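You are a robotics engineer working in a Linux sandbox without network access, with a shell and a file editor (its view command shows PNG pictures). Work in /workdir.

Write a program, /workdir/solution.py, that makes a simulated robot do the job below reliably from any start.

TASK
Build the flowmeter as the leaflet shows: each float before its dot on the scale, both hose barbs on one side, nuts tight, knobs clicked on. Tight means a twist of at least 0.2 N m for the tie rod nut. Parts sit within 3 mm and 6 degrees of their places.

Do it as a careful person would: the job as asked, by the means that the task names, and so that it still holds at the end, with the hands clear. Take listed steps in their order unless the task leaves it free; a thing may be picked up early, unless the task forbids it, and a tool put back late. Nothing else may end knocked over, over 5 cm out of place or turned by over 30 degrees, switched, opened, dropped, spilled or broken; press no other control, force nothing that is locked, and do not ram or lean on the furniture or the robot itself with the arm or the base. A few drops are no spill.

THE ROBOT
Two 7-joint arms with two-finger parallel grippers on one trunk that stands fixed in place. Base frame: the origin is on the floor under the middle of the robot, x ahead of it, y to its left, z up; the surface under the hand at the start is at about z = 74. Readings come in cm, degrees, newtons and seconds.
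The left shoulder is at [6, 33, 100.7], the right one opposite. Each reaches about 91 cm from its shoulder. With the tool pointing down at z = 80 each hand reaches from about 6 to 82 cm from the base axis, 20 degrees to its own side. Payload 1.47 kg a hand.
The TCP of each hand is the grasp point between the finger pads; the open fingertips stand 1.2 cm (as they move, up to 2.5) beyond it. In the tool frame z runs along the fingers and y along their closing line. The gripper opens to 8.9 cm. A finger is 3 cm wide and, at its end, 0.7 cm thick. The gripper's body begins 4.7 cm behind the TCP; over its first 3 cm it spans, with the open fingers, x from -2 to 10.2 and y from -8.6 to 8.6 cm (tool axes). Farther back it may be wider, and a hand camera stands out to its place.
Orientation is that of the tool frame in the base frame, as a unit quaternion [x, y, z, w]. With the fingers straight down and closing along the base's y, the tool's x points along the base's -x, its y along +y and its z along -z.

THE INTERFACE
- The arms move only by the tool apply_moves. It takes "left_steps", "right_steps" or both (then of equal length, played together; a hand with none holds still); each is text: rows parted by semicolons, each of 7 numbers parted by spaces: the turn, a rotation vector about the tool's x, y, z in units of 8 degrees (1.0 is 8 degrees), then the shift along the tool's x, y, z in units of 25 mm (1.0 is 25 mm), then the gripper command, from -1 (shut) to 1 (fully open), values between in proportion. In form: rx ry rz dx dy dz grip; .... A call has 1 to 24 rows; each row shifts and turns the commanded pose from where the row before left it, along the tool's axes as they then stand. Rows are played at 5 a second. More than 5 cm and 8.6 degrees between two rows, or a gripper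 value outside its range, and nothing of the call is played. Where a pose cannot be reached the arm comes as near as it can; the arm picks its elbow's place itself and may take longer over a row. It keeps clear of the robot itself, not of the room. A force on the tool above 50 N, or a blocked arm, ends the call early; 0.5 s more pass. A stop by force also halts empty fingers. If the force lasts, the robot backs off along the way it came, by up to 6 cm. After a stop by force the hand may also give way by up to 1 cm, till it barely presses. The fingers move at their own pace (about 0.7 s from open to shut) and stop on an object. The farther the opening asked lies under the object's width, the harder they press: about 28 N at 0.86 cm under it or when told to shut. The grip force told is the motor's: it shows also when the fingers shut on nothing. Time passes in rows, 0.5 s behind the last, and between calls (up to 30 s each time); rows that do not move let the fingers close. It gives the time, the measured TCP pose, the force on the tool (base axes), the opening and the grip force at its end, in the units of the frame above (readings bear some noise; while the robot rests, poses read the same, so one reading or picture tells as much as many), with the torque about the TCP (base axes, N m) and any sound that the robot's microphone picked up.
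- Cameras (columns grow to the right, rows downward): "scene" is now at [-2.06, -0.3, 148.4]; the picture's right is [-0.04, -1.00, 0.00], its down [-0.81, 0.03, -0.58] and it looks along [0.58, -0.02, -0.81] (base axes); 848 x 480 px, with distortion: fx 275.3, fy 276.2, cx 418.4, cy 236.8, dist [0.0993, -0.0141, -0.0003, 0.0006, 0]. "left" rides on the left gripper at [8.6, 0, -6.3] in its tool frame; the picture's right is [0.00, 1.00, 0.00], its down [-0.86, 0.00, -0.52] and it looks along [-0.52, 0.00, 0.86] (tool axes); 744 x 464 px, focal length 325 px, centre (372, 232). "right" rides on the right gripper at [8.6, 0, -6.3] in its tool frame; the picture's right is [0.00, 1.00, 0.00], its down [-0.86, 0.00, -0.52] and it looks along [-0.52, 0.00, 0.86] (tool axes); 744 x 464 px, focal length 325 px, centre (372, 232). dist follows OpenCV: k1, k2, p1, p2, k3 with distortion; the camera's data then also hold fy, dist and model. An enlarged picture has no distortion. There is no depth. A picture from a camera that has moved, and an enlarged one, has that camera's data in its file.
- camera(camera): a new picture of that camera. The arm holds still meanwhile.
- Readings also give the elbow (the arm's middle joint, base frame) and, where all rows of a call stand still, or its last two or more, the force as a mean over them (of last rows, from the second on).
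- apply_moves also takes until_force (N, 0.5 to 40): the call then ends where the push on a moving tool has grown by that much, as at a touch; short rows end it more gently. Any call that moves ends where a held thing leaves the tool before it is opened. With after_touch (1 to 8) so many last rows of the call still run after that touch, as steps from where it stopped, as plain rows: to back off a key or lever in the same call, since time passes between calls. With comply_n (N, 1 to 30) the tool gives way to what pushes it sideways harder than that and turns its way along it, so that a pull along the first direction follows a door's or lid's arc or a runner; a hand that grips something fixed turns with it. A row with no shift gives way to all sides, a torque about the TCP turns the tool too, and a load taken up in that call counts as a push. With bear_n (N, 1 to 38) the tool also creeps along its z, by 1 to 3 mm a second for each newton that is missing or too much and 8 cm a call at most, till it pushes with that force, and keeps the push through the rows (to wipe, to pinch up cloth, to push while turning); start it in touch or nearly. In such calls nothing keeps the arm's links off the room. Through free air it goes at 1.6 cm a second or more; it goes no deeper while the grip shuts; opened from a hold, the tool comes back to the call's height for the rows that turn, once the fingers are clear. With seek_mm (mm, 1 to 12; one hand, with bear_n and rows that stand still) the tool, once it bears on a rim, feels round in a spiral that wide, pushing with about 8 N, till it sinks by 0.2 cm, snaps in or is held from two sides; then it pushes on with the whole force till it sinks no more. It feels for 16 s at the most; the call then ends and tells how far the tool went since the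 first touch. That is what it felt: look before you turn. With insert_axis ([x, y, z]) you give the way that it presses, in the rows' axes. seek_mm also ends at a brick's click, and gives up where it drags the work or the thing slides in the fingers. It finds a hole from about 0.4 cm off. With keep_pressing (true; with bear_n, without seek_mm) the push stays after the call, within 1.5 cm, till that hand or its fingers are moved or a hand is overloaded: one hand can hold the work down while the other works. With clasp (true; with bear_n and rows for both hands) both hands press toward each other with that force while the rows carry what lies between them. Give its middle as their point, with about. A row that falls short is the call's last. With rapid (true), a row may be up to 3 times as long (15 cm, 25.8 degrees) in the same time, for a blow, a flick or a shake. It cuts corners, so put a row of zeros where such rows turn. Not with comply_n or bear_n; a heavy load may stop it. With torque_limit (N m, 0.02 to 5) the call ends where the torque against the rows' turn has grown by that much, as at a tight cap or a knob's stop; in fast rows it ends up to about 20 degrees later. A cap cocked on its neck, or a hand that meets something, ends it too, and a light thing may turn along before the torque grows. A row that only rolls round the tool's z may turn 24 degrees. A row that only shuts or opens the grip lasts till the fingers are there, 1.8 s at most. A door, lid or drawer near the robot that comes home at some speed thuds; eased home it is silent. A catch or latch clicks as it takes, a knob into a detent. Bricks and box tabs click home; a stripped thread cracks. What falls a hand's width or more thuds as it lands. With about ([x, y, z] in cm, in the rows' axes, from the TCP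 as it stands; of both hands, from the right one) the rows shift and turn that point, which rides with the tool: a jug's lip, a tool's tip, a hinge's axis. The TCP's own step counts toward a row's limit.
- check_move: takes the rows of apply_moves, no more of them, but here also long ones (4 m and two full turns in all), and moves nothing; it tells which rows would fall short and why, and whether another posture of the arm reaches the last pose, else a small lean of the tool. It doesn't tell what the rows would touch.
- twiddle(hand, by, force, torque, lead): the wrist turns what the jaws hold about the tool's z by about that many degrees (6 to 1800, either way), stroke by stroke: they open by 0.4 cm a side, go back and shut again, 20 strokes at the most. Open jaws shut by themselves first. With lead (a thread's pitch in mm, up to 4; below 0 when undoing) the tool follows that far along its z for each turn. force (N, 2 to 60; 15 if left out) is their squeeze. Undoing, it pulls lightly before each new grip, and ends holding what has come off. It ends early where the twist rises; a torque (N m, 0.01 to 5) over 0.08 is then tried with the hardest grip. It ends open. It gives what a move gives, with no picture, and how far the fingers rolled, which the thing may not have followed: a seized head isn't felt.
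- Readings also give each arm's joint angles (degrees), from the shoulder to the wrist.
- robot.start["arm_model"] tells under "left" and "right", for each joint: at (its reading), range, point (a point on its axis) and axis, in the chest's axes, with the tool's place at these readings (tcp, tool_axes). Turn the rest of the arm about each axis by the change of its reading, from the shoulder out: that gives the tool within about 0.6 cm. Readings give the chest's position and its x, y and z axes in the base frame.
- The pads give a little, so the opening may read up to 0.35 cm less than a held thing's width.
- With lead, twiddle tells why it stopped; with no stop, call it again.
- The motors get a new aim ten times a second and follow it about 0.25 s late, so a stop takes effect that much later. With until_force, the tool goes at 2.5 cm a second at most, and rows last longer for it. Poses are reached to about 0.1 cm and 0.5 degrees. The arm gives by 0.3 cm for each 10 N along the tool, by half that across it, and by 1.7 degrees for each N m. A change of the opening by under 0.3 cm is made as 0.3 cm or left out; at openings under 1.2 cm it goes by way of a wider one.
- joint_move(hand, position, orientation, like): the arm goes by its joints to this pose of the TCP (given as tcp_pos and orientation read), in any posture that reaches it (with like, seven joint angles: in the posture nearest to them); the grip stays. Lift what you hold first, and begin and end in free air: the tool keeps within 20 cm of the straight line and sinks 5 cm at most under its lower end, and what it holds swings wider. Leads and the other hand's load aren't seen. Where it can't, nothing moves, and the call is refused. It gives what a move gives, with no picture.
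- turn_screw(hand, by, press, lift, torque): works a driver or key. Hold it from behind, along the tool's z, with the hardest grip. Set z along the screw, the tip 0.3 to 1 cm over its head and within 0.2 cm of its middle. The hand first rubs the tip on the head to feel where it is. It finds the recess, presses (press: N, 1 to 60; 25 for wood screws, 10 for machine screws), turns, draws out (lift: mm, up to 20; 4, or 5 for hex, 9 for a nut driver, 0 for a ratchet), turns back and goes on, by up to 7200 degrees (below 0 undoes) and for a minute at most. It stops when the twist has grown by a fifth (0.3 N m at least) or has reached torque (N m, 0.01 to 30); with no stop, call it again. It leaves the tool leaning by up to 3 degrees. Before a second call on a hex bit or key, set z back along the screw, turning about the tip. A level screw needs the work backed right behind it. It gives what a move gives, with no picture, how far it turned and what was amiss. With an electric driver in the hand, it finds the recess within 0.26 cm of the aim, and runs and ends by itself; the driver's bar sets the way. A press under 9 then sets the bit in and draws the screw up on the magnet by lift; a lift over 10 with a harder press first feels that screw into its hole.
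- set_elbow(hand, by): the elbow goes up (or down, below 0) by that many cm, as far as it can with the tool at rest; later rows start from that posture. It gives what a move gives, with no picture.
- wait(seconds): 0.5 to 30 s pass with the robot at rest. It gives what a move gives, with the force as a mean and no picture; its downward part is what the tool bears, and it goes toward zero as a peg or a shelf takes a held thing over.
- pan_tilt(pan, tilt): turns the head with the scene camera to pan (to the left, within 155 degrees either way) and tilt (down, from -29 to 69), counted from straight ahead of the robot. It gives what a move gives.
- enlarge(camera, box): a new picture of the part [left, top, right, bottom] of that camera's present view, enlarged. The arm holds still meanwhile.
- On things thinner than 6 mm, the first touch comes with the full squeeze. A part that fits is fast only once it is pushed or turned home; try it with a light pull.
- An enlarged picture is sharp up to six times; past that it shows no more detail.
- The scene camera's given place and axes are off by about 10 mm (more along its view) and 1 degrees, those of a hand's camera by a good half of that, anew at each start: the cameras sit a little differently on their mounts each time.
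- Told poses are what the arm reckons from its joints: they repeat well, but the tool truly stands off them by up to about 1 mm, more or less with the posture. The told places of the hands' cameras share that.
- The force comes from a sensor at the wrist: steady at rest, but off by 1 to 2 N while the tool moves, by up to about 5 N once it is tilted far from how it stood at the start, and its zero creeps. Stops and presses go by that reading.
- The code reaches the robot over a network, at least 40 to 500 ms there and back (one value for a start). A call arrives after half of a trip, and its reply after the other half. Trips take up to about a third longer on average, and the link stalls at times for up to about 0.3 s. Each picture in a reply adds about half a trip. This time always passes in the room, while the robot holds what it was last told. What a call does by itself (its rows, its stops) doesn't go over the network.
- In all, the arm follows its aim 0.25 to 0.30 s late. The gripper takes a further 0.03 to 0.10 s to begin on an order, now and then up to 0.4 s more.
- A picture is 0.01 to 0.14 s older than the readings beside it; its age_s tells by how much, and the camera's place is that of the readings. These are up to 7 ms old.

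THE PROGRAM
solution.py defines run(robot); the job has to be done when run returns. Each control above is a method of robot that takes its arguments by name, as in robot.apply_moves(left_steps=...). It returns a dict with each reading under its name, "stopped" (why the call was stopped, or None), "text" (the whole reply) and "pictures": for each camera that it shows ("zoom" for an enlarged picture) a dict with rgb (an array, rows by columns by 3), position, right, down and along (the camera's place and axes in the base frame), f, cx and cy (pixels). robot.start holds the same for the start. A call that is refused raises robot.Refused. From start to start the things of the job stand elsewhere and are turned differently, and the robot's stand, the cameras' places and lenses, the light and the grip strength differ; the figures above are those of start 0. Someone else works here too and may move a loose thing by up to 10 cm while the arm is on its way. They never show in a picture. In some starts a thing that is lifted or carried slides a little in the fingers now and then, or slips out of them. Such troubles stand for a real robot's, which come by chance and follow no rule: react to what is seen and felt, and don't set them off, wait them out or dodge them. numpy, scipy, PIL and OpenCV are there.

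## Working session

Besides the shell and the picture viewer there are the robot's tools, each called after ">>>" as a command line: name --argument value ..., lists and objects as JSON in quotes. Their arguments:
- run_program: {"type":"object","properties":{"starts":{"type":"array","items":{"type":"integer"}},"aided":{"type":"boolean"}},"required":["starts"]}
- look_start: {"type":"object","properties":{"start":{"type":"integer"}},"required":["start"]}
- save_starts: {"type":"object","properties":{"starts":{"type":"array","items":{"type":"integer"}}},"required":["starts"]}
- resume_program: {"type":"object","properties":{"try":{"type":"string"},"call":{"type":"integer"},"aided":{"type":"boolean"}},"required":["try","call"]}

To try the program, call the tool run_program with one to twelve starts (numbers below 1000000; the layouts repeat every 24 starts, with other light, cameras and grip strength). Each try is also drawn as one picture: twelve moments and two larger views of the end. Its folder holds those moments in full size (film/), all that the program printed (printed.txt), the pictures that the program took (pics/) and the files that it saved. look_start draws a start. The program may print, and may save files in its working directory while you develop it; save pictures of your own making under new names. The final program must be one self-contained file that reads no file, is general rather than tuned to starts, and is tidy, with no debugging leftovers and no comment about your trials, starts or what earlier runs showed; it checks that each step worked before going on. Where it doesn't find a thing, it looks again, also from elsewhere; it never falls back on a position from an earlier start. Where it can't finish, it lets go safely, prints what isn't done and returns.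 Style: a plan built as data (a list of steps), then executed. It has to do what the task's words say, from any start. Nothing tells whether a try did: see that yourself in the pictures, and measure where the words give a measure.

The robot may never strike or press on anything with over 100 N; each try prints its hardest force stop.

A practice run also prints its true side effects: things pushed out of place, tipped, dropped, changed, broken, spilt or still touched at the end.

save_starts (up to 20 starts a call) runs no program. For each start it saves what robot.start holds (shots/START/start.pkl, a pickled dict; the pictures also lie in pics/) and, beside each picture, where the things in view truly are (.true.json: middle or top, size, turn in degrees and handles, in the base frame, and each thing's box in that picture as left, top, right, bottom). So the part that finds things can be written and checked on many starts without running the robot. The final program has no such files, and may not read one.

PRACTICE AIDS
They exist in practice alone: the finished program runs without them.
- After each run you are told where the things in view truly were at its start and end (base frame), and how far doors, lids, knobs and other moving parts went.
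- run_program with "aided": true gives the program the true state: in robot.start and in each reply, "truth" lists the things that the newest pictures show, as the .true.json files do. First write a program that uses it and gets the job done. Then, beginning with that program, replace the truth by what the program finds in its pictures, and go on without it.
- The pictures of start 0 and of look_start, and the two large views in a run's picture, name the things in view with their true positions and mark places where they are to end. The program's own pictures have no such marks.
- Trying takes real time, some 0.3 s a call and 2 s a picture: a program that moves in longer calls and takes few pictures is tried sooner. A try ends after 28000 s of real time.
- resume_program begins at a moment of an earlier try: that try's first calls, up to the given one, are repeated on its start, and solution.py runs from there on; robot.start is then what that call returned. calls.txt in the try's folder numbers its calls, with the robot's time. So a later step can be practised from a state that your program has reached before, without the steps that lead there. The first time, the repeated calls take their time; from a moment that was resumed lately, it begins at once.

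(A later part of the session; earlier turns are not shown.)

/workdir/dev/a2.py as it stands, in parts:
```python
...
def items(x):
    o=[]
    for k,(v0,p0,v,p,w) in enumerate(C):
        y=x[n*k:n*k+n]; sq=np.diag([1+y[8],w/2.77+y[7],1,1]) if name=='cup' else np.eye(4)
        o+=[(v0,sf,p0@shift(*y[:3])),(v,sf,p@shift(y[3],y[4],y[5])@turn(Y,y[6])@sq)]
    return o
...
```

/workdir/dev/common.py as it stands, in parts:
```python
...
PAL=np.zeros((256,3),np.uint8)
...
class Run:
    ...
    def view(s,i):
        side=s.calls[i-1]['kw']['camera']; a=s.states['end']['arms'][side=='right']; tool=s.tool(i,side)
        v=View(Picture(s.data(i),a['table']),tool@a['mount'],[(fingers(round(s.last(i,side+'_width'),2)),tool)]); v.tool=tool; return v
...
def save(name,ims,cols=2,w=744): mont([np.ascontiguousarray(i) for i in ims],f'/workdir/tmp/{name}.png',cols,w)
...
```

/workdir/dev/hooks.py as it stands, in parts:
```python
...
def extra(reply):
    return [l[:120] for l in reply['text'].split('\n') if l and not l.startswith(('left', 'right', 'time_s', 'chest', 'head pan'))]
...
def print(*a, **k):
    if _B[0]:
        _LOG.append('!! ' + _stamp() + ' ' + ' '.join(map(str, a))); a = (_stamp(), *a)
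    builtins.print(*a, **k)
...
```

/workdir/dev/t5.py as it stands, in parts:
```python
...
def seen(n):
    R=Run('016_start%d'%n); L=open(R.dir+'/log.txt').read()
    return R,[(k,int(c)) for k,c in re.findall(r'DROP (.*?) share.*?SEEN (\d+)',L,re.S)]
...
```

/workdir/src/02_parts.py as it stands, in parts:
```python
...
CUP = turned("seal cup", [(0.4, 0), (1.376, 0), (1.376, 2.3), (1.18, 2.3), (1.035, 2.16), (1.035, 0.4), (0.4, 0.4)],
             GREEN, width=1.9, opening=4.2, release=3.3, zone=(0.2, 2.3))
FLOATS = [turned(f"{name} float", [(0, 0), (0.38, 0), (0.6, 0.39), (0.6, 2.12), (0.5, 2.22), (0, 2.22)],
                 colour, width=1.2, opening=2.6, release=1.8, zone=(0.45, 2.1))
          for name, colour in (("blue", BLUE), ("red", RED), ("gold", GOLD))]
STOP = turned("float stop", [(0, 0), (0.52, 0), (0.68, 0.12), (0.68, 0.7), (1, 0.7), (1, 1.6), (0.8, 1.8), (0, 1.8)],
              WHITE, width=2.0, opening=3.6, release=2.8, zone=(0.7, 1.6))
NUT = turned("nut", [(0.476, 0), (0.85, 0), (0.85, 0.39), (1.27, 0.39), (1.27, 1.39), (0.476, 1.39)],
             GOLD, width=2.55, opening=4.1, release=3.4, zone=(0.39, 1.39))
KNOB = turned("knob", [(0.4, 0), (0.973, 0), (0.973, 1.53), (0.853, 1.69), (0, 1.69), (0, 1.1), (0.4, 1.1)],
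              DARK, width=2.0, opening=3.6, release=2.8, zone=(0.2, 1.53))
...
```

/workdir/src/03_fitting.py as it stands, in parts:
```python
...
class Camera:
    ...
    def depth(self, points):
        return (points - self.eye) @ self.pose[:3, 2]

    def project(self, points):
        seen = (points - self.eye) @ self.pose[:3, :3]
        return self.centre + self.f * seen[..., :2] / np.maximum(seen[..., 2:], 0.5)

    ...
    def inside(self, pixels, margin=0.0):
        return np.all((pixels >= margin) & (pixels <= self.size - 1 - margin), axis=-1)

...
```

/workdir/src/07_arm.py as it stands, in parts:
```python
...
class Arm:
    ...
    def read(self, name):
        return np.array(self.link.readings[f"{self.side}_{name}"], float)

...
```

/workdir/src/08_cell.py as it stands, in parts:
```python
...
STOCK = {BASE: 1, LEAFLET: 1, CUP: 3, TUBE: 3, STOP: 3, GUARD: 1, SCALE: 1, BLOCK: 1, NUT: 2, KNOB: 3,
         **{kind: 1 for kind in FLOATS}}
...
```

```bash
cd /workdir && grep -v 'hold \|refit\|route\|mouth\|press\|felt\|verify\|grip ' runs/017_start19/log.txt | sed 's/np.float64//g' | cut -c1-200 | head -150
```

```text
== look round  call 0  t 0 cpu 0
   [6 5s] locate leaflet sup 0.65/315 sup 0.58/292 sup 0.47/317 1
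   [6 5s] locate rack sup 0.47/566 sup 0.59/659 sup 0.85/660 sup 0.57/631 1
   [6 5s] locate base sup 0.79/1437 -1.33
   [6 5s] locate stand sup 0.78/686 1.22
   [6 5s] locate valve block sup 0.68/632 sup 0.49/648 sup 0.50/624 1.67
== base within reach  call 13  t 27 cpu 8
== seal cup 1  call 13  t 27 cpu 8
   [15 35s] examine seal cup sup 0.96/274 [ 39.5  -41.83  74.08] rot [0. 0. 0.] TRUTH [([58.8, -6.9, 75.1], 0), ([29.3, -21.8, 75.1], 0), ([39.5, -41.8, 75.1], 0)]
!! [20 44s] DROP seal cup share 0.72 at [46.51 -1.54 12.59] in base [-2.55 -1.85 12.59]
!! [22 50s] seal cup 1: the held thing left the tool
   [29 62s] crossing 0.9395548049278533 [41.55 -3.24 75.25]
   [30 62s] fallen seal cup ((0.85), 180) ((0.46), 1) ((0.33), 37) ((0.3), 33) ((0.29), 31) ((0.29), 34) ((0.29), 34) ((0.41), 0) ((0.85), 180)
   [30 62s] study seal cup sup 0.85/585 [41.68 -3.34 75.25] 180 TRUTH [([58.8, -6.9, 75.1], 0), ([29.3, -21.8, 75.1], 0), ([41.7, -3.4, 75.1], 180)]
   [30 62s] drag seal cup left [41.68 -2.44 78.84] rot [-109.6  142.8    0. ] [0.  2.8 0. ]
!! [37 114s] seal cup 1: there is no way to move the seal cup
   [49 140s] crossing 0.9057806940794556 [41.59 -3.18 75.45]
   [50 140s] fallen seal cup ((0.92), 180) ((0.5), 72) ((0.44), 0) ((0.36), 7) ((0.33), 9) ((0.3), 15) ((0.27), 33) ((0.36), 0) ((0.44), 115)
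   [50 140s] study seal cup sup 0.92/549 [41.78 -3.24 75.26] 180 TRUTH [([58.8, -6.9, 75.1], 0), ([29.3, -21.8, 75.1], 0), ([41.7, -3.3, 75.1], 180)]
   [50 140s] drag seal cup left [41.78 -2.34 78.85] rot [-109.6  142.8    0. ] [0.  2.8 0. ]
!! [56 192s] seal cup 1: there is no way to move the seal cup
   [69 218s] crossing 0.9063343815454015 [41.94 -3.11 75.45]
   [70 218s] fallen seal cup ((0.98), 180) ((0.48), 0) ((0.41), 3) ((0.35), 8) ((0.34), 8) ((0.34), 30) ((0.33), 20) ((0.36), 5) ((0.98), 180)
   [70 218s] study seal cup sup 0.98/495 [41.75 -3.11 75.19] 180 
   [70 218s] drag seal cup right [41.75 -2.21 78.78] rot [142.8 109.6  -0. ] [0.  2.8 0. ]
!! [73 259s] seal cup 1: there is no way to move the seal cup
   [83 281s] crossing 0.8868967731516884 [41.65 -3.02 75.45]
   [84 281s] fallen seal cup ((0.38), 21) ((0.36), 46) ((0.36), 19) ((0.34), 14) ((0.33), 3) ((0.32), 27) ((0.3), 24) ((0.85), 178) ((0.49), 154)
   [84 281s] study seal cup sup 0.85/499 [41.71 -3.11 75.25] 180 
   [84 281s] drag seal cup right [41.71 -2.21 78.84] rot [142.8 109.6  -0. ] [0.  2.8 0. ]
!! [87 321s] seal cup 1: there is no way to move the seal cup
!! [87 321s] FAILED seal cup 1
== seal cup 2  call 90  t 330 cpu 174
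   [94 341s] examine seal cup sup 0.98/318 [ 29.28 -22.98  73.98] rot [0. 0. 0.] TRUTH [([58.8, -6.9, 75.1], 0), ([29.3, -23.3, 75.2], 1), ([41.7, -3.1, 75.1], 180)]
!! [98 349s] seal cup 2: the fingers did not close on the seal cup
!! [107 372s] seal cup 2: the seal cup is not where it was
   [109 377s] examine seal cup sup 0.94/296 [58.8  -6.93 73.97] rot [0. 0. 0.] TRUTH [([58.8, -6.9, 75.1], 0), ([29.4, -28.9, 75.1], 0), ([41.7, -3.1, 75.1], 180)]
== seal cup 3  call 124  t 400 cpu 182
   [130 420s] examine seal cup sup 0.96/310 [ 29.38 -28.89  73.89] rot [0. 0. 0.] TRUTH [([48.4, -4.1, 77.3], 0), ([29.4, -28.9, 75.1], 0), ([41.7, -3.1, 75.1], 180)]
== flow tube 2  call 156  t 464 cpu 192
   [159 469s] inspect flow tube sup 0.86/499 [ 0.03 -0.04  0.05] rot [-0.3 -0.   0. ]
== flow tube 3  call 174  t 498 cpu 197
   [177 502s] inspect flow tube sup 0.87/505 [-0.   -0.04  0.06] rot [-0.4  0.1  0. ]
!! [181 510s] DROP flow tube share 0.61 at [50.37 -0.56 12.79] in base [-3.37  2.1  12.86]
!! [183 515s] flow tube 3: the held thing left the tool
   [203 562s] crossing 0.3682826738879648 [42.33 36.03 75.7 ]
   [204 562s] fallen flow tube ((0.22), 76) ((0.22), 72) ((0.21), 75) ((0.2), 71) ((0.18), 70) ((0.15), 71) ((0.14), 76) ((0.19), 106) ((0.18), 109)
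   [204 562s] study flow tube sup 0.22/268 [38.76 34.01 74.32] 76 TRUTH [([50.0, 29.0, 80.7], 0), ([48.4, -4.0, 81.9], 0), ([51.1, 0.4, 82.9], 0)]
   [234 642s] inspect flow tube sup 0.91/505 [ 0.03 -0.01  0.05] rot [-0.2 -0.  -0. ]
== float 2  call 247  t 672 cpu 226
   [250 678s] examine red float sup 0.80/106 [56.9  -1.31 73.99] rot [0. 0. 0.] TRUTH [([56.8, -1.3, 75.1], 0)]
   [268 703s] float 0.35714285714285715
== float 3  call 268  t 703 cpu 230
   [270 708s] examine gold float sup 0.86/103 [42.96 39.31 73.99] rot [0. 0. 0.] TRUTH [([42.9, 39.3, 75.1], 0)]
   [285 735s] float 0.47619047619047616
== float stop 2  call 285  t 735 cpu 234
   [287 742s] examine float stop sup 0.81/140 [65.15 30.93 74.  ] rot [0. 0. 0.] TRUTH [([65.2, 30.9, 74.9], 0), ([63.4, 1.4, 74.9], 0), ([64.9, 16.7, 74.9], 0)]
!! [292 750s] DROP float stop share 0.79 at [52.61  0.54 12.06] in base [-4.4   4.34 12.11]
   [293 755s]   robot: ['heard: thud']
!! [294 756s] float stop 2: the held thing left the tool
   [312 798s] crossing 0.36331139594608536 [42.19 35.95 75.5 ]
   [313 798s] fallen flow tube ((0.24), 81) ((0.24), 76) ((0.24), 80) ((0.21), 74) ((0.2), 81) ((0.19), 75) ((0.11), 75) ((0.15), 99) ((0.18), 105)
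   [313 798s] study flow tube sup 0.24/282 [38.49 34.15 74.23] 81 TRUTH [([48.6, -7.8, 81.8], 0), ([48.4, -4.0, 81.9], 0), ([43.8, -0.9, 78.4], 97)]
   [329 856s] examine float stop sup 0.85/175 [59.65  3.74 75.83] rot [  0. 180.   0.] TRUTH [([59.6, 3.7, 74.9], 180), ([63.4, 1.4, 74.9], 0), ([64.9, 16.7, 74.9], 0)]
   [332 866s] examine float stop sup 0.88/154 [59.65  3.72 75.79] rot [  0. 180.   0.] TRUTH [([59.6, 3.7, 74.9], 180), ([63.4, 1.4, 74.9], 0), ([64.9, 16.7, 74.9], 0)]
   [339 886s] examine float stop sup 0.74/155 [59.69  3.76 75.81] rot [  0. 180.   0.] TRUTH [([59.6, 3.7, 74.9], 180), ([63.4, 1.4, 74.9], 0), ([64.9, 16.7, 74.9], 0)]
   [344 897s]   robot: ['stopped in row 9 (left hand): the held thing left the tool; the commanded pose is now the measured one']
!! [344 897s] float stop 2: the left hand did not arrive: stopped in row 9 (left hand): the held thing left the tool; the commanded pose is now the measured one
   [351 910s] crossing 0.3649886819009069 [42.3  35.95 75.5 ]
   [352 910s] fallen flow tube ((0.18), 75) ((0.18), 75) ((0.17), 79) ((0.17), 79) ((0.16), 80) ((0.16), 75) ((0.13), 76) ((0.12), 106) ((0.09), 105)
   [352 910s] study flow tube sup 0.18/305 [38.34 34.15 74.96] 75 TRUTH [([48.6, -7.8, 81.8], 0), ([48.4, -4.0, 81.9], 0), ([43.8, -0.9, 78.4], 97)]
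   [382 989s] crossing 0.14845035330847428 [ 61.01 -69.24  77.25]
   [383 989s] fallen float stop ((0.15), 81) ((0.13), 69) ((0.12), 75) ((0.12), 90) ((0.12), 107) ((0.11), 104) ((0.1), 136) ((0.09), 112) ((0.09), 120)
   [383 989s] study float stop sup 0.15/490 [ 61.06 -69.42  77.85] 81 TRUTH [([44.7, 11.4, 74.9], 180), ([63.4, 1.4, 74.9], 0), ([64.9, 16.7, 74.9], 0)]
!! [383 989s] float stop 2: the float stop is not where it was
   [398 1028s] crossing 0.07974136540054719 [38.83 -1.35 78.65]
   [399 1028s] fallen flow tube ((0.64), 98) ((0.63), 100) ((0.51), 167) ((0.5), 165) ((0.48), 168) ((0.47), 173) ((0.45), 161) ((0.68), 82) ((0.66), 81)
   [399 1028s] study flow tube sup 0.68/227 [43.71 -0.68 78.76] 82 TRUTH [([48.6, -7.8, 81.8], 0), ([48.4, -4.0, 81.9], 0), ([43.8, -0.9, 78.4], 97)]
   [404 1054s] examine float stop sup 0.86/139 [64.86 16.66 74.  ] rot [0. 0. 0.] TRUTH [([44.7, 11.4, 74.9], 180), ([63.4, 1.4, 74.9], 0), ([64.9, 16.7, 74.9], 0)]
== float stop 3  call 420  t 1081 cpu 333
   [423 1091s] examine float stop sup 0.85/142 [63.43  1.38 74.05] rot [0. 0. 0.] TRUTH [([44.7, 11.4, 74.9], 180), ([63.4, 1.4, 74.9], 0), ([48.4, -4.1, 87.3], 0)]
!! [427 1098s] DROP float stop share 0.12 at [60.48  2.76  1.5 ] in base [-6.36 12.34  1.58]
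!! [429 1102s] float stop 3: the held thing left the tool
   [431 1113s] examine float stop sup 0.87/126 [44.66 11.43 75.8 ] rot [  0. 180.   0.] TRUTH [([44.7, 11.4, 74.9], 180), ([63.4, 3.6, 75.0], 90), ([48.4, -4.1, 87.3], 0)]
   [433 1125s] examine float stop sup 0.83/184 [44.68 11.4  75.83] rot [  0. 180.   0.] TRUTH [([44.7, 11.4, 74.9], 180), ([63.4, 3.6, 75.0], 90), ([48.4, -4.1, 87.3], 0)]
!! [459 1193s] float stop 3: the float stop is not where it was
!! [471 1232s] float stop 3: the float stop is not where it was
!! [475 1254s] float stop 3: a pose is out of reach
!! [476 1267s] float stop 3: a pose is out of reach
!! [476 1267s] FAILED float stop 3
== tube guard  call 477  t 1269 cpu 400
!! [487 1291s] tube guard: the right hand did not arrive: it fell short
   [489 1294s]   robot: ['stopped in row 8 (right hand): the held thing left the tool; the commanded pose is now the measured one']
!! [489 1294s] tube guard: the right hand did not arrive: stopped in row 8 (right hand): the held thing left the tool; the commanded pose is now the measured one
!! [524 1382s] tube guard: no tube guard is to be found
!! [556 1464s] tube guard: no tube guard is to be found
!! [590 1551s] tube guard: no tube guard is to be found
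!! [590 1551s] FAILED tube guard
== scale plate  call 593  t 1562 cpu 499
   [606 1592s]   square [ 0.05 -0.02 -0.1 ] [-0.4  0.2  1.2]
   [611 1601s]   lead-in [-0.04  0.09 -0.42] -1.0 [-0.8 -0.5  0.3] [-0.17 -0.1   0.02]
== valve block  call 618  t 1612 cpu 504
   [627 1632s]   robot: ['heard: thud, thud, thud']
== nut 1  call 638  t 1652 cpu 509
   [640 1656s] examine nut sup 0.93/144 [ 65.48 -16.45  73.97] rot [0. 0. 0.] 
   [645 1666s]   robot: ['stopped in row 5 (right hand): the held thing left the tool; the commanded pose is now the measured one']
!! [645 1666s] nut 1: the nut has slipped out of the fingers
   [650 1675s] examine nut sup 0.92/144 [ 44.47 -48.28  73.97] rot [0. 0. 0.] 
!! [657 1686s] DROP nut share 0.85 at [43.49 -0.96 17.04] in base [-3.35 -4.92 17.01]
   [658 1691s]   robot: ['heard: thud']
!! [659 1692s] nut 1: the held thing left the tool
   [676 1734s] crossing 0.0 [39.45 -1.66 76.25]
   [693 1784s] examine nut sup 0.94/144 [ 65.35 -16.52  74.  ] rot [0. 0. 0.] 
   [704 1825s] twiddle ['fingers rolled: 240.0', 'strokes: 3'] [-0.13 -0.01 -0.07] [-0.1   0.02]
   [706 1888s] twiddle ['fingers rolled: 1040.0', 'strokes: 7'] [-0.04  0.06 -0.41] [-0.08  0.07]
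   [708 1949s] twiddle ['fingers rolled: 890.0', 'strokes: 6'] [-0.06  0.07 -0.66] [-0.11  0.03]
   [710 1993s] twiddle ['fingers rolled: 184.0', 'strokes: 5', 'stopped: the twist at the wrist rose to the torque asked for'] [-0.11  0.01 -0.67] [-0.08  0.05]
== nut 2  call 713  t 1996 cpu 538
   [728 2034s] crossing 0.21674308503650153 [ 73.51 -18.16  78.4 ]
   [729 2034s] fallen nut ((0.56), 104) ((0.53), 105) ((0.44), 123) ((0.43), 148) ((0.43), 162) ((0.4), 152) ((0.4), 155) ((0.51), 78) ((0.42), 80)
   [729 2034s] study nut sup 0.56/489 [ 73.9  -18.34  78.2 ] 104 
   [729 2034s] drag nut right [ 72.55 -18.79  81.82] rot [-63.5 153.3   8.4] [-2.8  0.   0. ]
!! [733 2065s] nut 2: there is no way to move the nut
   [761 2137s] crossing 0.06932101555910121 [41.05 -0.89 75.5 ]
   [762 2137s] fallen nut ((0.65), 87) ((0.65), 64) ((0.6), 157) ((0.58), 154) ((0.56), 118) ((0.5), 141) ((0.48), 77) ((0.6), 86) ((0.51), 105)
   [762 2137s] study nut sup 0.65/230 [41.17 -1.   75.56] 87 
!! [762 2137s] nut 2: there is no way to get at the nut
!! [762 2137s] nut 2: there is no way to get at the nut
!! [762 2137s] nut 2: there is no way to get at the nut
!! [762 2137s] nut 2: there is no way to get at the nut
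!! [762 2137s] FAILED nut 2
== knob 1  call 764  t 2174 cpu 668
   [767 2181s] examine knob sup 0.92/143 [ 59.05 -15.6   74.02] rot [0. 0. 0.] 
   [796 2226s]   robot: ['heard: snap']
== knob 2  call 799  t 2229 cpu 676
   [802 2234s] examine knob sup 0.95/147 [ 51.29 -21.43  74.02] rot [0. 0. 0.] 
   [828 2279s]   robot: ['heard: snap']
== knob 3  call 831  t 2282 cpu 685
   [834 2287s] examine knob sup 0.95/143 [ 31.07 -35.83  74.01] rot [0. 0. 0.] 
!! [842 2298s] DROP knob share 0.67 at [ 38.84 -10.36   5.63] in base [ 6.06 -9.87  5.64]
!! [844 2304s] knob 3: the held thing left the tool
!! [849 2337s] knob 3: the knob is not where it was
!! [849 2337s] knob 3: there is no way to get at the knob
!! [849 2337s] knob 3: there is no way to get at the knob
!! [849 2337s] knob 3: there is no way to get at the knob
!! [849 2337s] FAILED knob 3
== stand back  call 850  t 2373 cpu 769
!! [850 2373s] failed: ['seal cup 1', 'float stop 3', 'tube guard', 'nut 2', 'knob 3']
!! [850 2373s] END cpu 769
```

```bash
cd /workdir && cat > tmp/a.py <<'EOF'
exec(open('/workdir/dev/fake.py').read())
R=Run('017_start19')
print([i for i in R.files if i<50 or 720<i<765 or i>838])
ims=[R.view(i).picture.rgb for i in (24,29,49,398,761,727)if i in R.files]
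save('a',ims,2,744)
EOF
python tmp/a.py; sed -n '/^== seal cup 1/,/FAILED/p' runs/017_start19/log.txt | grep -c . ; sed -n 30,38p runs/017_start19/calls.txt; python - <<'EOF'
exec(open('/workdir/dev/fake.py').read())
R=Run('017_start19')
for i in range(31,38):
    c=R.calls[i-1]; r=c['reply']; print(i,c['control'],{k:str(v)[:10] for k,v in c['kw'].items()},r.get('left_tcp_pos'),r.get('left_force'),r.get('stopped'),extra(r))
EOF
```

```text
[1, 3, 4, 6, 11, 13, 15, 24, 26, 27, 29, 30, 44, 46, 47, 49, 725, 726, 728, 729, 736, 738, 740, 742, 744, 746, 751, 753, 755, 758, 759, 761, 762, 847, 849]
28
30 61.9 s enlarge
31 97.5 s apply_moves
32 98.5 s apply_moves
33 99.8 s set_elbow
34 105.5 s apply_moves
35 107.7 s apply_moves
36 111.8 s apply_moves
37 114.4 s apply_moves
38 116.9 s apply_moves
31 apply_moves {'right_steps': '0.000000 -'} [15.19, 73.92, 106.07] [-0.1, -0.2, 0.0] None []
32 apply_moves {'right_steps': '0.002212 0'} [15.21, 73.92, 106.07] [-0.1, 0.1, 0.2] None []
33 set_elbow {'hand': 'left', 'by': '25'} [15.19, 73.93, 106.03] [-0.1, 0.1, 0.1] None []
34 apply_moves {'left_steps': '0.035550 0'} [41.59, -2.41, 95.46] [0.0, -0.2, 0.0] None []
35 apply_moves {'left_steps': '0.000000 0'} [41.71, -2.38, 81.38] [0.0, -0.1, -0.1] None []
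36 apply_moves {'left_steps': '-0.001182 ', 'until_force': '3'} [41.7, -2.4, 78.59] [-0.7, 0.8, 2.3] stopped in row 17 (left hand): the force on the tool changed by as much as was asked; the commanded pose now lies on the row's line, as far along as the tool got ['stopped in row 17 (left hand): the force on the tool changed by as much as was asked; the commanded pose now lies on the']
37 apply_moves {'left_steps': '-0.000000 ', 'bear_n': '3'} [41.76, 0.43, 78.43] [0.0, 0.1, 1.0] None []
```

View /workdir/tmp/a.png

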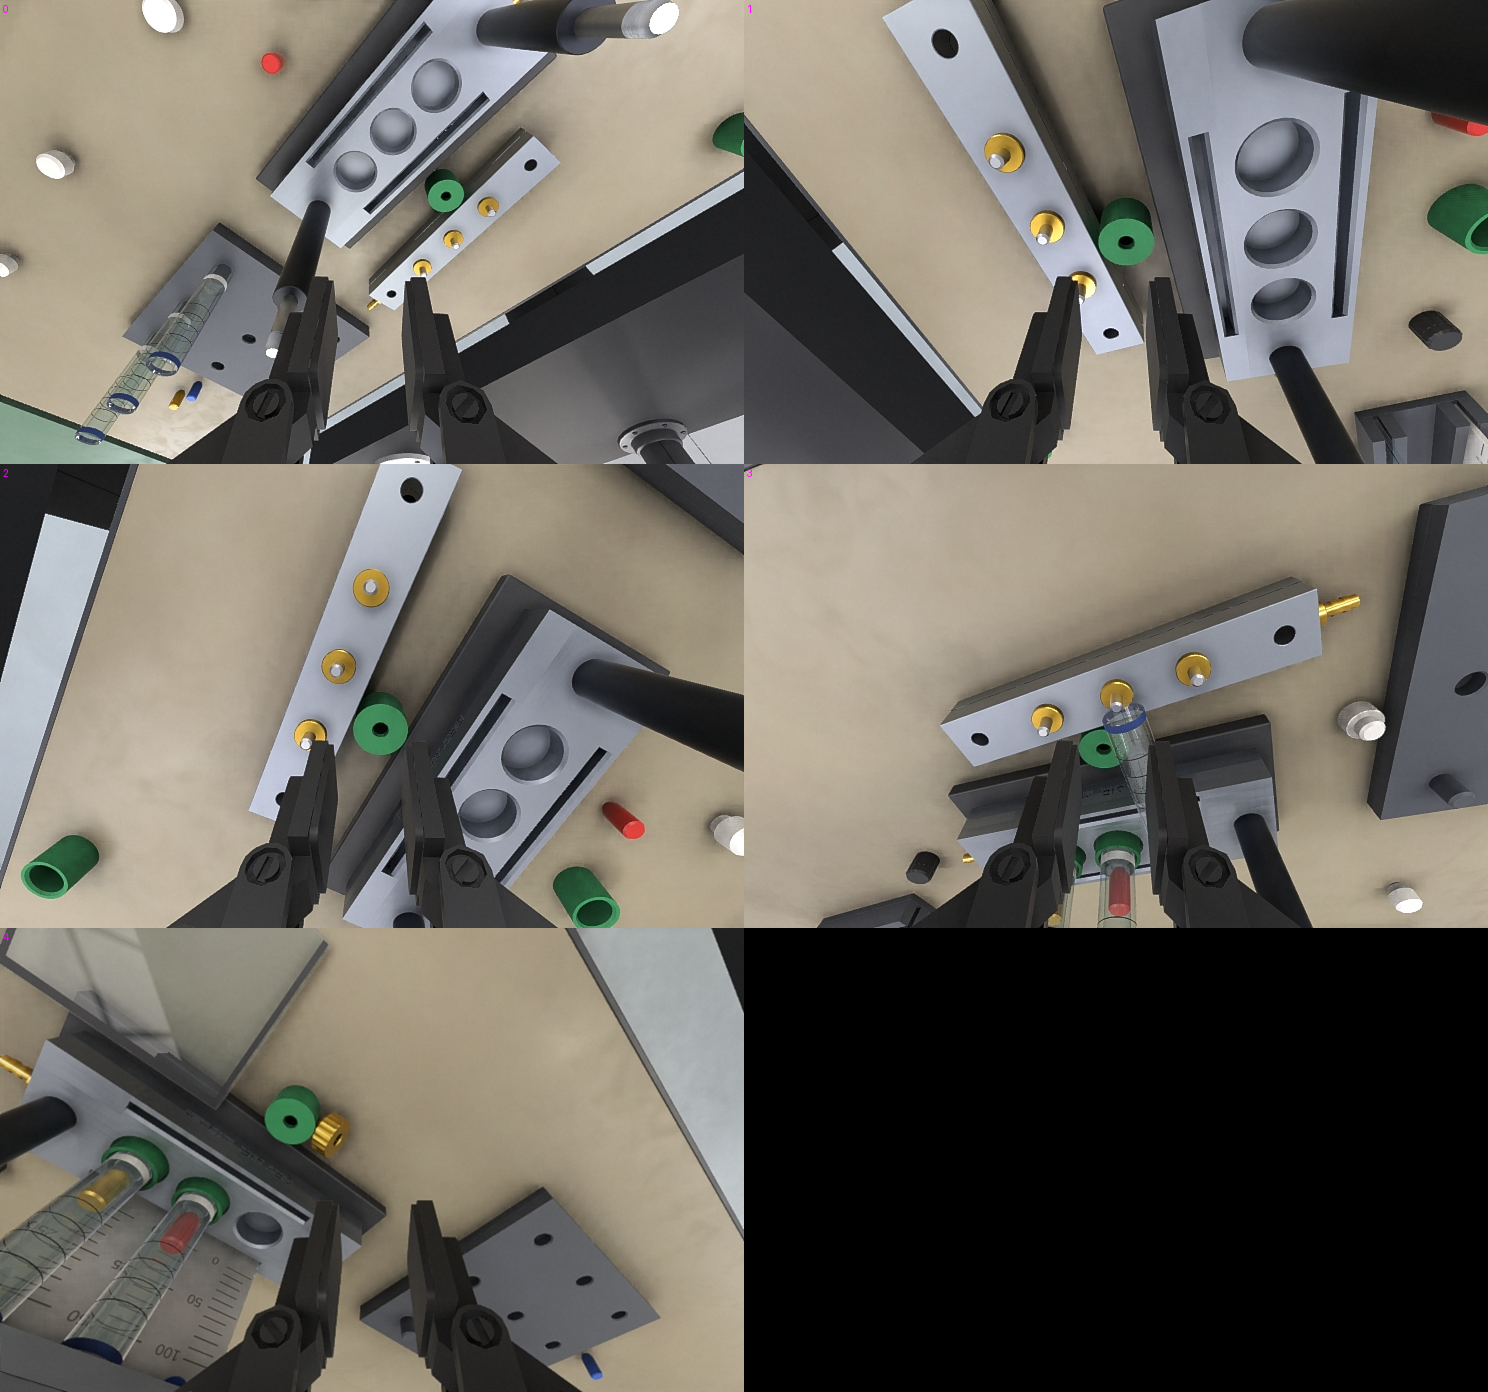

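```bash
cd /workdir && sed -n '/^== float stop 3/,/^== scale/p' runs/017_start19/log.txt | sed 's/np.float64//g' | cut -c1-200; python - <<'EOF'
exec(open('/workdir/dev/fake.py').read())
R=Run('017_start19')
for i in list(range(470,477))+list(range(483,490)):
    c=R.calls[i-1]; r=c['reply']; side='left' if 'left' in str(c['kw']) else 'right'
    print(i,c['control'],side,len(c['kw'].get(side+'_steps','').split(';')),r.get(side+'_tcp_pos'),c['aims'][side=='right'][:3,3],r.get(side+'_joint angles'),r.get(side+'_force'),r.get(side+'_width'),extra(r))
print(R.calls[486]['reply']['text'])
EOF
```

```text
== float stop 3  call 420  t 1081 cpu 333
   [423 1091s] examine float stop sup 0.85/142 [63.43  1.38 74.05] rot [0. 0. 0.] TRUTH [([44.7, 11.4, 74.9], 180), ([63.4, 1.4, 74.9], 0), ([48.4, -4.1, 87.3], 0)]
   [423 1091s] plan left float stop cost 1.8 lean 0/0 pick [63.43  1.38 77.47] hdg -0/77 hold [0.   0.   3.42] to [48.5  -7.82 89.76]
   [426 1097s] grip float stop 2.0 27.3 [ 0.1 -0.5  0.2]
   [427 1098s] route 99 [(5.4), (18.6), (18.6)]
!! [427 1098s] DROP float stop share 0.12 at [60.48  2.76  1.5 ] in base [-6.36 12.34  1.58]
!! [429 1102s] float stop 3: the held thing left the tool
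   [431 1113s] examine float stop sup 0.87/126 [44.66 11.43 75.8 ] rot [  0. 180.   0.] TRUTH [([44.7, 11.4, 74.9], 180), ([63.4, 3.6, 75.0], 90), ([48.4, -4.1, 87.3], 0)]
   [431 1113s] plan left float stop cost 4.0 lean 15/15 pick [44.66 10.88 77.03] hdg -90/-165 hold [-0.85  0.    1.05] to [ 35.72 -19.64  77.03]
   [433 1125s] examine float stop sup 0.83/184 [44.68 11.4  75.83] rot [  0. 180.   0.] TRUTH [([44.7, 11.4, 74.9], 180), ([63.4, 3.6, 75.0], 90), ([48.4, -4.1, 87.3], 0)]
   [433 1125s] plan left float stop cost 3.4 lean 15/15 pick [44.68 10.85 77.06] hdg -90/-120 hold [-0.85  0.    1.05] to [ 35.98 -19.97  77.03]
   [439 1146s] grip float stop 2.0 28.1 [ 0.3 -0.2  0.2]
   [440 1148s] route 99 [(6.2), (5.7), (5.7)]
   [444 1154s] hold float stop sup 0.87/359 [-0.14  0.01  0.21] rot [ 0.1  1.8 -0. ]
   [444 1154s] hold float stop sup 0.87/353 [-0.21  0.01  0.33] rot [ 0.1  2.6 -0. ]
   [449 1162s]   felt [ 0.04 -0.01 -0.18] [-0.1 -1.1  2.5]
!! [459 1193s] float stop 3: the float stop is not where it was
!! [471 1232s] float stop 3: the float stop is not where it was
!! [475 1254s] float stop 3: a pose is out of reach
!! [476 1267s] float stop 3: a pose is out of reach
!! [476 1267s] FAILED float stop 3
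== tube guard  call 477  t 1269 cpu 400
   [480 1275s] refit stand sup 0.89/948 [ 0.02 -0.03  0.02] rot [ 0.1 -0.  -0.1]
   [480 1275s] plan right tube guard cost 1.3 lean 0/0 pick [ 57.5  -28.83  86.17] hdg -80/-88 hold [ 2.7   0.   11.56] to [45.58 -1.42 87.69]
   [484 1281s] grip tube guard 0.4 26.2 [-0.5  0.3  0.9]
   [485 1284s] route 99 [(16.7), (19.3), (17.4)]
!! [487 1291s] tube guard: the right hand did not arrive: it fell short
   [488 1292s] route 15 [(20.3), (20.3), (17.4)]
   [489 1294s]   robot: ['stopped in row 8 (right hand): the held thing left the tool; the commanded pose is now the measured one']
!! [489 1294s] tube guard: the right hand did not arrive: stopped in row 8 (right hand): the held thing left the tool; the commanded pose is now the measured one
!! [524 1382s] tube guard: no tube guard is to be found
!! [556 1464s] tube guard: no tube guard is to be found
!! [590 1551s] tube guard: no tube guard is to be found
!! [590 1551s] FAILED tube guard
== scale plate  call 593  t 1562 cpu 499
470 apply_moves right 10 [71.27, -12.46, 83.49] [ 71.304 -12.43   83.315] [-1.4, 48.1, 32.1, 77.8, -43.1, 56.1, -106.7] [-1.0, 0.2, 0.6] 2.48 []
471 camera right 1 None [ 71.27 -12.46  83.49] None None None ['taken']
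472 set_elbow right 1 [71.22, -12.46, 83.47] [ 71.27 -12.46  83.49] [17.1, 43.2, 4.6, 79.8, -19.4, 48.9, -118.0] [-1.0, 0.4, 0.6] 2.48 []
473 apply_moves right 24 [39.37, -72.34, 104.52] [ 39.245 -72.377 104.517] [-17.9, 5.3, -31.1, 99.5, -2.4, 72.9, -42.9] [-0.6, 0.1, 0.2] 2.48 []
474 apply_moves right 10 [11.56, -74.67, 105.99] [ 11.413 -74.648 106.   ] [-32.2, -16.8, -43.6, 113.7, -11.6, 78.6, 10.1] [-0.4, 0.4, 0.4] 2.48 []
475 set_elbow left 1 [15.07, 73.92, 105.56] [ 14.99  73.97 105.57] [-42.1, -13.7, -31.5, 114.4, -7.2, 77.6, 6.4] [0.2, -0.4, -0.4] 3.56 []
476 set_elbow left 1 [15.07, 73.92, 105.56] [ 15.07  73.92 105.56] [-42.1, -13.7, -31.5, 114.4, -7.2, 77.6, 6.4] [0.1, -0.5, -0.3] 3.56 []
483 apply_moves right 1 [57.54, -28.83, 86.28] [ 57.506 -28.825  86.23 ] [-13.5, 16.9, 19.4, 114.7, -7.7, 49.6, 90.3] [-0.4, 0.3, 0.9] 1.96 []
484 apply_moves right 1 [57.52, -28.83, 86.26] [ 57.506 -28.825  86.23 ] [-13.5, 16.7, 19.4, 115.0, -7.8, 49.2, 90.4] [-0.5, 0.3, 0.9] 0.4 []
485 apply_moves right 10 [57.47, -28.8, 90.75] [ 57.506 -28.825  90.73 ] [-13.7, 12.7, 19.7, 112.2, -5.6, 55.7, 88.8] [-0.4, 0.4, 0.0] 0.4 []
486 apply_moves right 24 [44.88, -3.28, 93.09] [44.901 -3.323 93.223] [2.4, 7.0, 36.4, 116.2, -5.5, 58.1, 129.4] [-0.4, 0.2, 0.2] 0.4 []
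487 apply_moves right 3 [45.89, -1.31, 92.31] [45.581 -1.492 91.398] [0.8, 12.1, 40.2, 113.0, -9.8, 57.2, 133.6] [-0.8, -1.3, 16.6] 0.4 []
488 set_elbow right 1 [45.88, -1.31, 92.31] [45.89 -1.31 92.31] [0.8, 12.1, 40.2, 113.0, -9.9, 57.2, 133.6] [-0.7, -1.3, 16.7] 0.4 []
489 apply_moves right 8 [45.27, -1.58, 90.4] [45.581 -1.492 91.398] [1.3, 13.5, 39.6, 114.5, -10.1, 56.2, 133.8] [-0.4, 0.3, 0.8] 0.0 ['stopped in row 8 (right hand): the held thing left the tool; the commanded pose is now the measured one']
time_s: 1290.9
left_tcp_pos: [14.98, 74.1, 106.04]
left_orientation: [0.782, 0.624, 0.001, -0.001]
left_force: [0.1, -0.4, -0.3]
left_moment: [0.06, 0.0, 0.0]
left_width: 3.56
left_gripper_force: 0.0
left_joint angles: [-42.0, -13.8, -31.5, 113.9, -7.4, 77.9, 5.9]
left_elbow: [2.2, 33.3, 130.2]
right_tcp_pos: [45.89, -1.31, 92.31]
right_orientation: [0.72, -0.694, 0.005, -0.008]
right_force: [-0.8, -1.3, 16.6]
right_moment: [-0.23, -0.11, 0.03]
right_width: 0.4
right_gripper_force: 26.3
right_joint angles: [0.8, 12.1, 40.2, 113.0, -9.8, 57.2, 133.6]
right_elbow: [16.0, -29.5, 128.49]
right joints allow a turn about the tool's z of: [40.0, -340.0]
chest position: [-0.04, -0.01, 100.69]
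chest axes: [[1.0, 0.0, 0.0003], [0.0, 1.0, 0.0001], [-0.0003, -0.0001, 1.0]]
head pan, tilt: [-2.6, 55.8]
```

```bash
cd /workdir && cat > tmp/a.py <<'EOF'
exec(open('/workdir/dev/fake.py').read())
ims=[]
for d in sorted(glob.glob('runs/015*')+glob.glob('runs/017*')):
    R=Run(os.path.basename(d)); seen=[]
    for i,c in enumerate(R.calls,1):
        s=c.get('state')
        if not s: continue
        for k in (STOP,KNOB,NUT,CUP,*FLOATS):
            T=[t for t in s['things'] if t[0]==k.name]; n=len(T)+sum(1 for l in s['loads'] if l and l[0]==k.name)
            if n>STOCK[k]:
                key=(k.name,n)
                if key not in seen:
                    seen.append(key); print(d,i,k.name,[tuple(t[1][:2,3].round().astype(int).tolist()) for t in T if t[3] is None])
EOF
python tmp/a.py
```

```text
runs/015_start24 13 float stop [(44, 43), (35, 20), (62, -62), (64, 29)]
runs/015_start31 25 gold float [(72, 30), (60, -12)]
runs/015_start31 27 float stop [(44, 37), (77, 18), (60, -12), (65, -46)]
runs/015_start31 101 float stop [(44, 37), (84, -10), (76, 18), (60, -13), (88, -12)]
runs/015_start32 19 float stop [(69, 23), (68, 14), (58, -66), (57, -17)]
runs/015_start33 35 float stop [(64, 33), (54, 33), (76, -4), (51, -22)]
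runs/015_start33 35 gold float [(62, 6), (52, -24)]
runs/015_start33 95 float stop [(54, 33), (63, 33), (67, -72), (51, -23), (76, -4)]
runs/015_start33 144 gold float [(62, 6), (50, -44), (51, -45)]
runs/015_start33 182 float stop [(54, 33), (67, -72), (76, -4), (64, 33), (51, -23), (73, -72)]
runs/015_start33 235 knob [(66, 2), (63, -37), (45, -37), (52, -23), (51, -46)]
runs/015_start33 237 knob [(66, 2), (63, -37), (45, -37), (51, -46)]
runs/015_start38 11 knob [(61, -17), (55, -21), (47, -34), (89, -32), (81, -31)]
runs/015_start38 16 knob [(61, -17), (47, -34), (89, -32), (81, -31), (55, -21), (62, -18)]
runs/015_start38 16 seal cup [(78, -34), (60, -35), (63, -52), (79, -36)]
runs/015_start38 199 gold float [(53, 31), (49, -51)]
runs/015_start40 12 float stop [(63, -6), (46, -66), (55, -60), (65, -46)]
runs/015_start40 12 knob [(33, -74), (20, -57), (49, -22), (69, -41)]
runs/015_start41 227 knob [(47, -29), (29, -24), (28, -18), (28, 34)]
runs/015_start46 12 float stop [(81, 17), (79, 10), (78, 23), (78, 13)]
runs/015_start46 14 float stop [(78, 23), (57, -56), (68, -73), (80, 11), (82, 18)]
runs/015_start46 188 gold float [(66, -24), (47, 30)]
runs/015_start46 252 knob [(71, -17), (59, -42), (57, -21), (76, 17)]
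runs/015_start46 262 gold float [(48, 30), (57, -55), (66, -25)]
runs/017_start11 12 gold float [(62, 56), (58, -29)]
runs/017_start11 27 float stop [(73, 6), (73, 35), (69, -53), (67, -62)]
runs/017_start11 159 float stop [(73, 6), (73, 35), (69, -53), (67, -62), (68, 46)]
runs/017_start11 161 knob [(46, -36), (75, -1), (76, -6), (55, 19)]
runs/017_start11 214 knob [(46, -36), (75, -1), (76, -6), (57, 21), (51, 14)]
runs/017_start13 15 float stop [(73, 8), (69, 33), (40, 37), (54, -36)]
runs/017_start13 15 gold float [(69, 23), (36, -20)]
runs/017_start13 21 float stop [(73, 8), (69, 33), (40, 37), (54, -36), (35, -21)]
runs/017_start13 23 gold float [(69, 23), (35, -19), (54, -34)]
runs/017_start13 56 knob [(54, -17), (46, 9), (55, -30), (53, -49)]
runs/017_start13 91 float stop [(73, 8), (69, 33), (40, 37), (56, -68), (85, -21), (71, -67)]
runs/017_start13 135 float stop [(69, 33), (40, 37), (56, -68), (71, -67), (62, -68), (55, -36), (73, 8)]
runs/017_start13 222 gold float [(69, 23), (35, -22), (35, -20), (55, -34)]
runs/017_start13 250 float stop [(69, 33), (40, 37), (56, -68), (71, -67), (62, -68), (73, 8), (54, -35), (35, -21)]
runs/017_start13 326 float stop [(69, 33), (40, 37), (56, -68), (71, -67), (62, -68), (56, -71), (73, 8), (54, -36), (35, -21)]
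runs/017_start13 352 knob [(46, 9), (90, -18), (55, -30), (54, -18), (54, -35)]
runs/017_start13 363 knob [(46, 9), (90, -18), (55, -30), (54, -18), (54, -35), (59, 16), (58, 13)]
runs/017_start13 431 blue float [(67, 9), (63, 11)]
runs/017_start13 453 float stop [(69, 33), (40, 37), (56, -68), (71, -67), (62, -68), (56, -71), (35, -21), (73, 8), (55, -35), (67, -62)]
runs/017_start13 487 blue float [(67, 9), (63, 11), (69, 4)]
runs/017_start13 546 knob [(46, 9), (90, -18), (55, -30), (54, -18), (72, 7), (62, 14)]
runs/017_start19 11 float stop [(65, 31), (65, 17), (64, 1), (51, -65)]
runs/017_start19 195 float stop [(65, 31), (65, 18), (72, -19), (64, 1), (44, -49)]
runs/017_start19 195 gold float [(43, 39), (45, -47)]
runs/017_start19 227 knob [(59, -15), (51, -21), (31, -36), (56, -1)]
runs/017_start19 368 float stop [(72, -19), (63, 2), (74, -69), (65, 17), (45, 11), (72, -13)]
runs/017_start19 370 float stop [(72, -19), (63, 2), (74, -69), (65, 17), (45, 11), (72, -13), (72, -5)]
runs/017_start19 374 float stop [(72, -19), (63, 2), (74, -69), (65, 17), (45, 11), (72, -13), (72, -5), (54, -70)]
runs/017_start19 520 knob [(59, -15), (51, -21), (31, -36), (35, -5), (72, -65)]
runs/017_start19 528 knob [(59, -15), (51, -21), (31, -36), (72, -65), (35, -4), (34, -6)]
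runs/017_start19 738 knob [(59, -15), (51, -21), (31, -36), (73, -65), (74, 4), (76, 8), (78, -1)]
runs/017_start19 742 knob [(59, -15), (51, -21), (31, -36), (73, -65), (74, 4), (76, 8), (78, -1), (77, -21)]
```

```bash
cd /workdir && cat > tmp/a.py <<'EOF'
exec(open('/workdir/dev/fake.py').read())
ims=[]
for run,call,xy in (('017_start13',15,(54,-36)),('017_start13',15,(36,-20)),('017_start13',91,(56,-68)),('017_start13',91,(85,-21)),('017_start13',56,(53,-49)),('015_start46',12,(78,13)),('015_start31',27,(60,-12)),('015_start40',12,(46,-66)),('015_start40',12,(33,-74)),('015_start38',11,(89,-32)),('015_start33',35,(51,-22)),('015_start41',227,(28,34))):
    R=Run(run); n=0; p=np.array([*xy,75.])
    for i in sorted(R.files,reverse=True):
        if i<call and n<2:
            v=R.view(i); u=v.project(p)
            if v.inside(u,5) and v.depth(p)>2:
                n+=1
                for im in (v.picture.rgb,PAL[v.colours]):
                    ims.append(cv2.resize(cv2.getRectSubPix(np.ascontiguousarray(im),(90,60),tuple(map(float,u))),None,fx=4,fy=4,interpolation=cv2.INTER_NEAREST))
    ims+=[np.zeros((240,360,3),np.uint8)]*(4-2*n)
save('a',ims,4,360)
EOF
python tmp/a.py
```

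```text
(no output)
```

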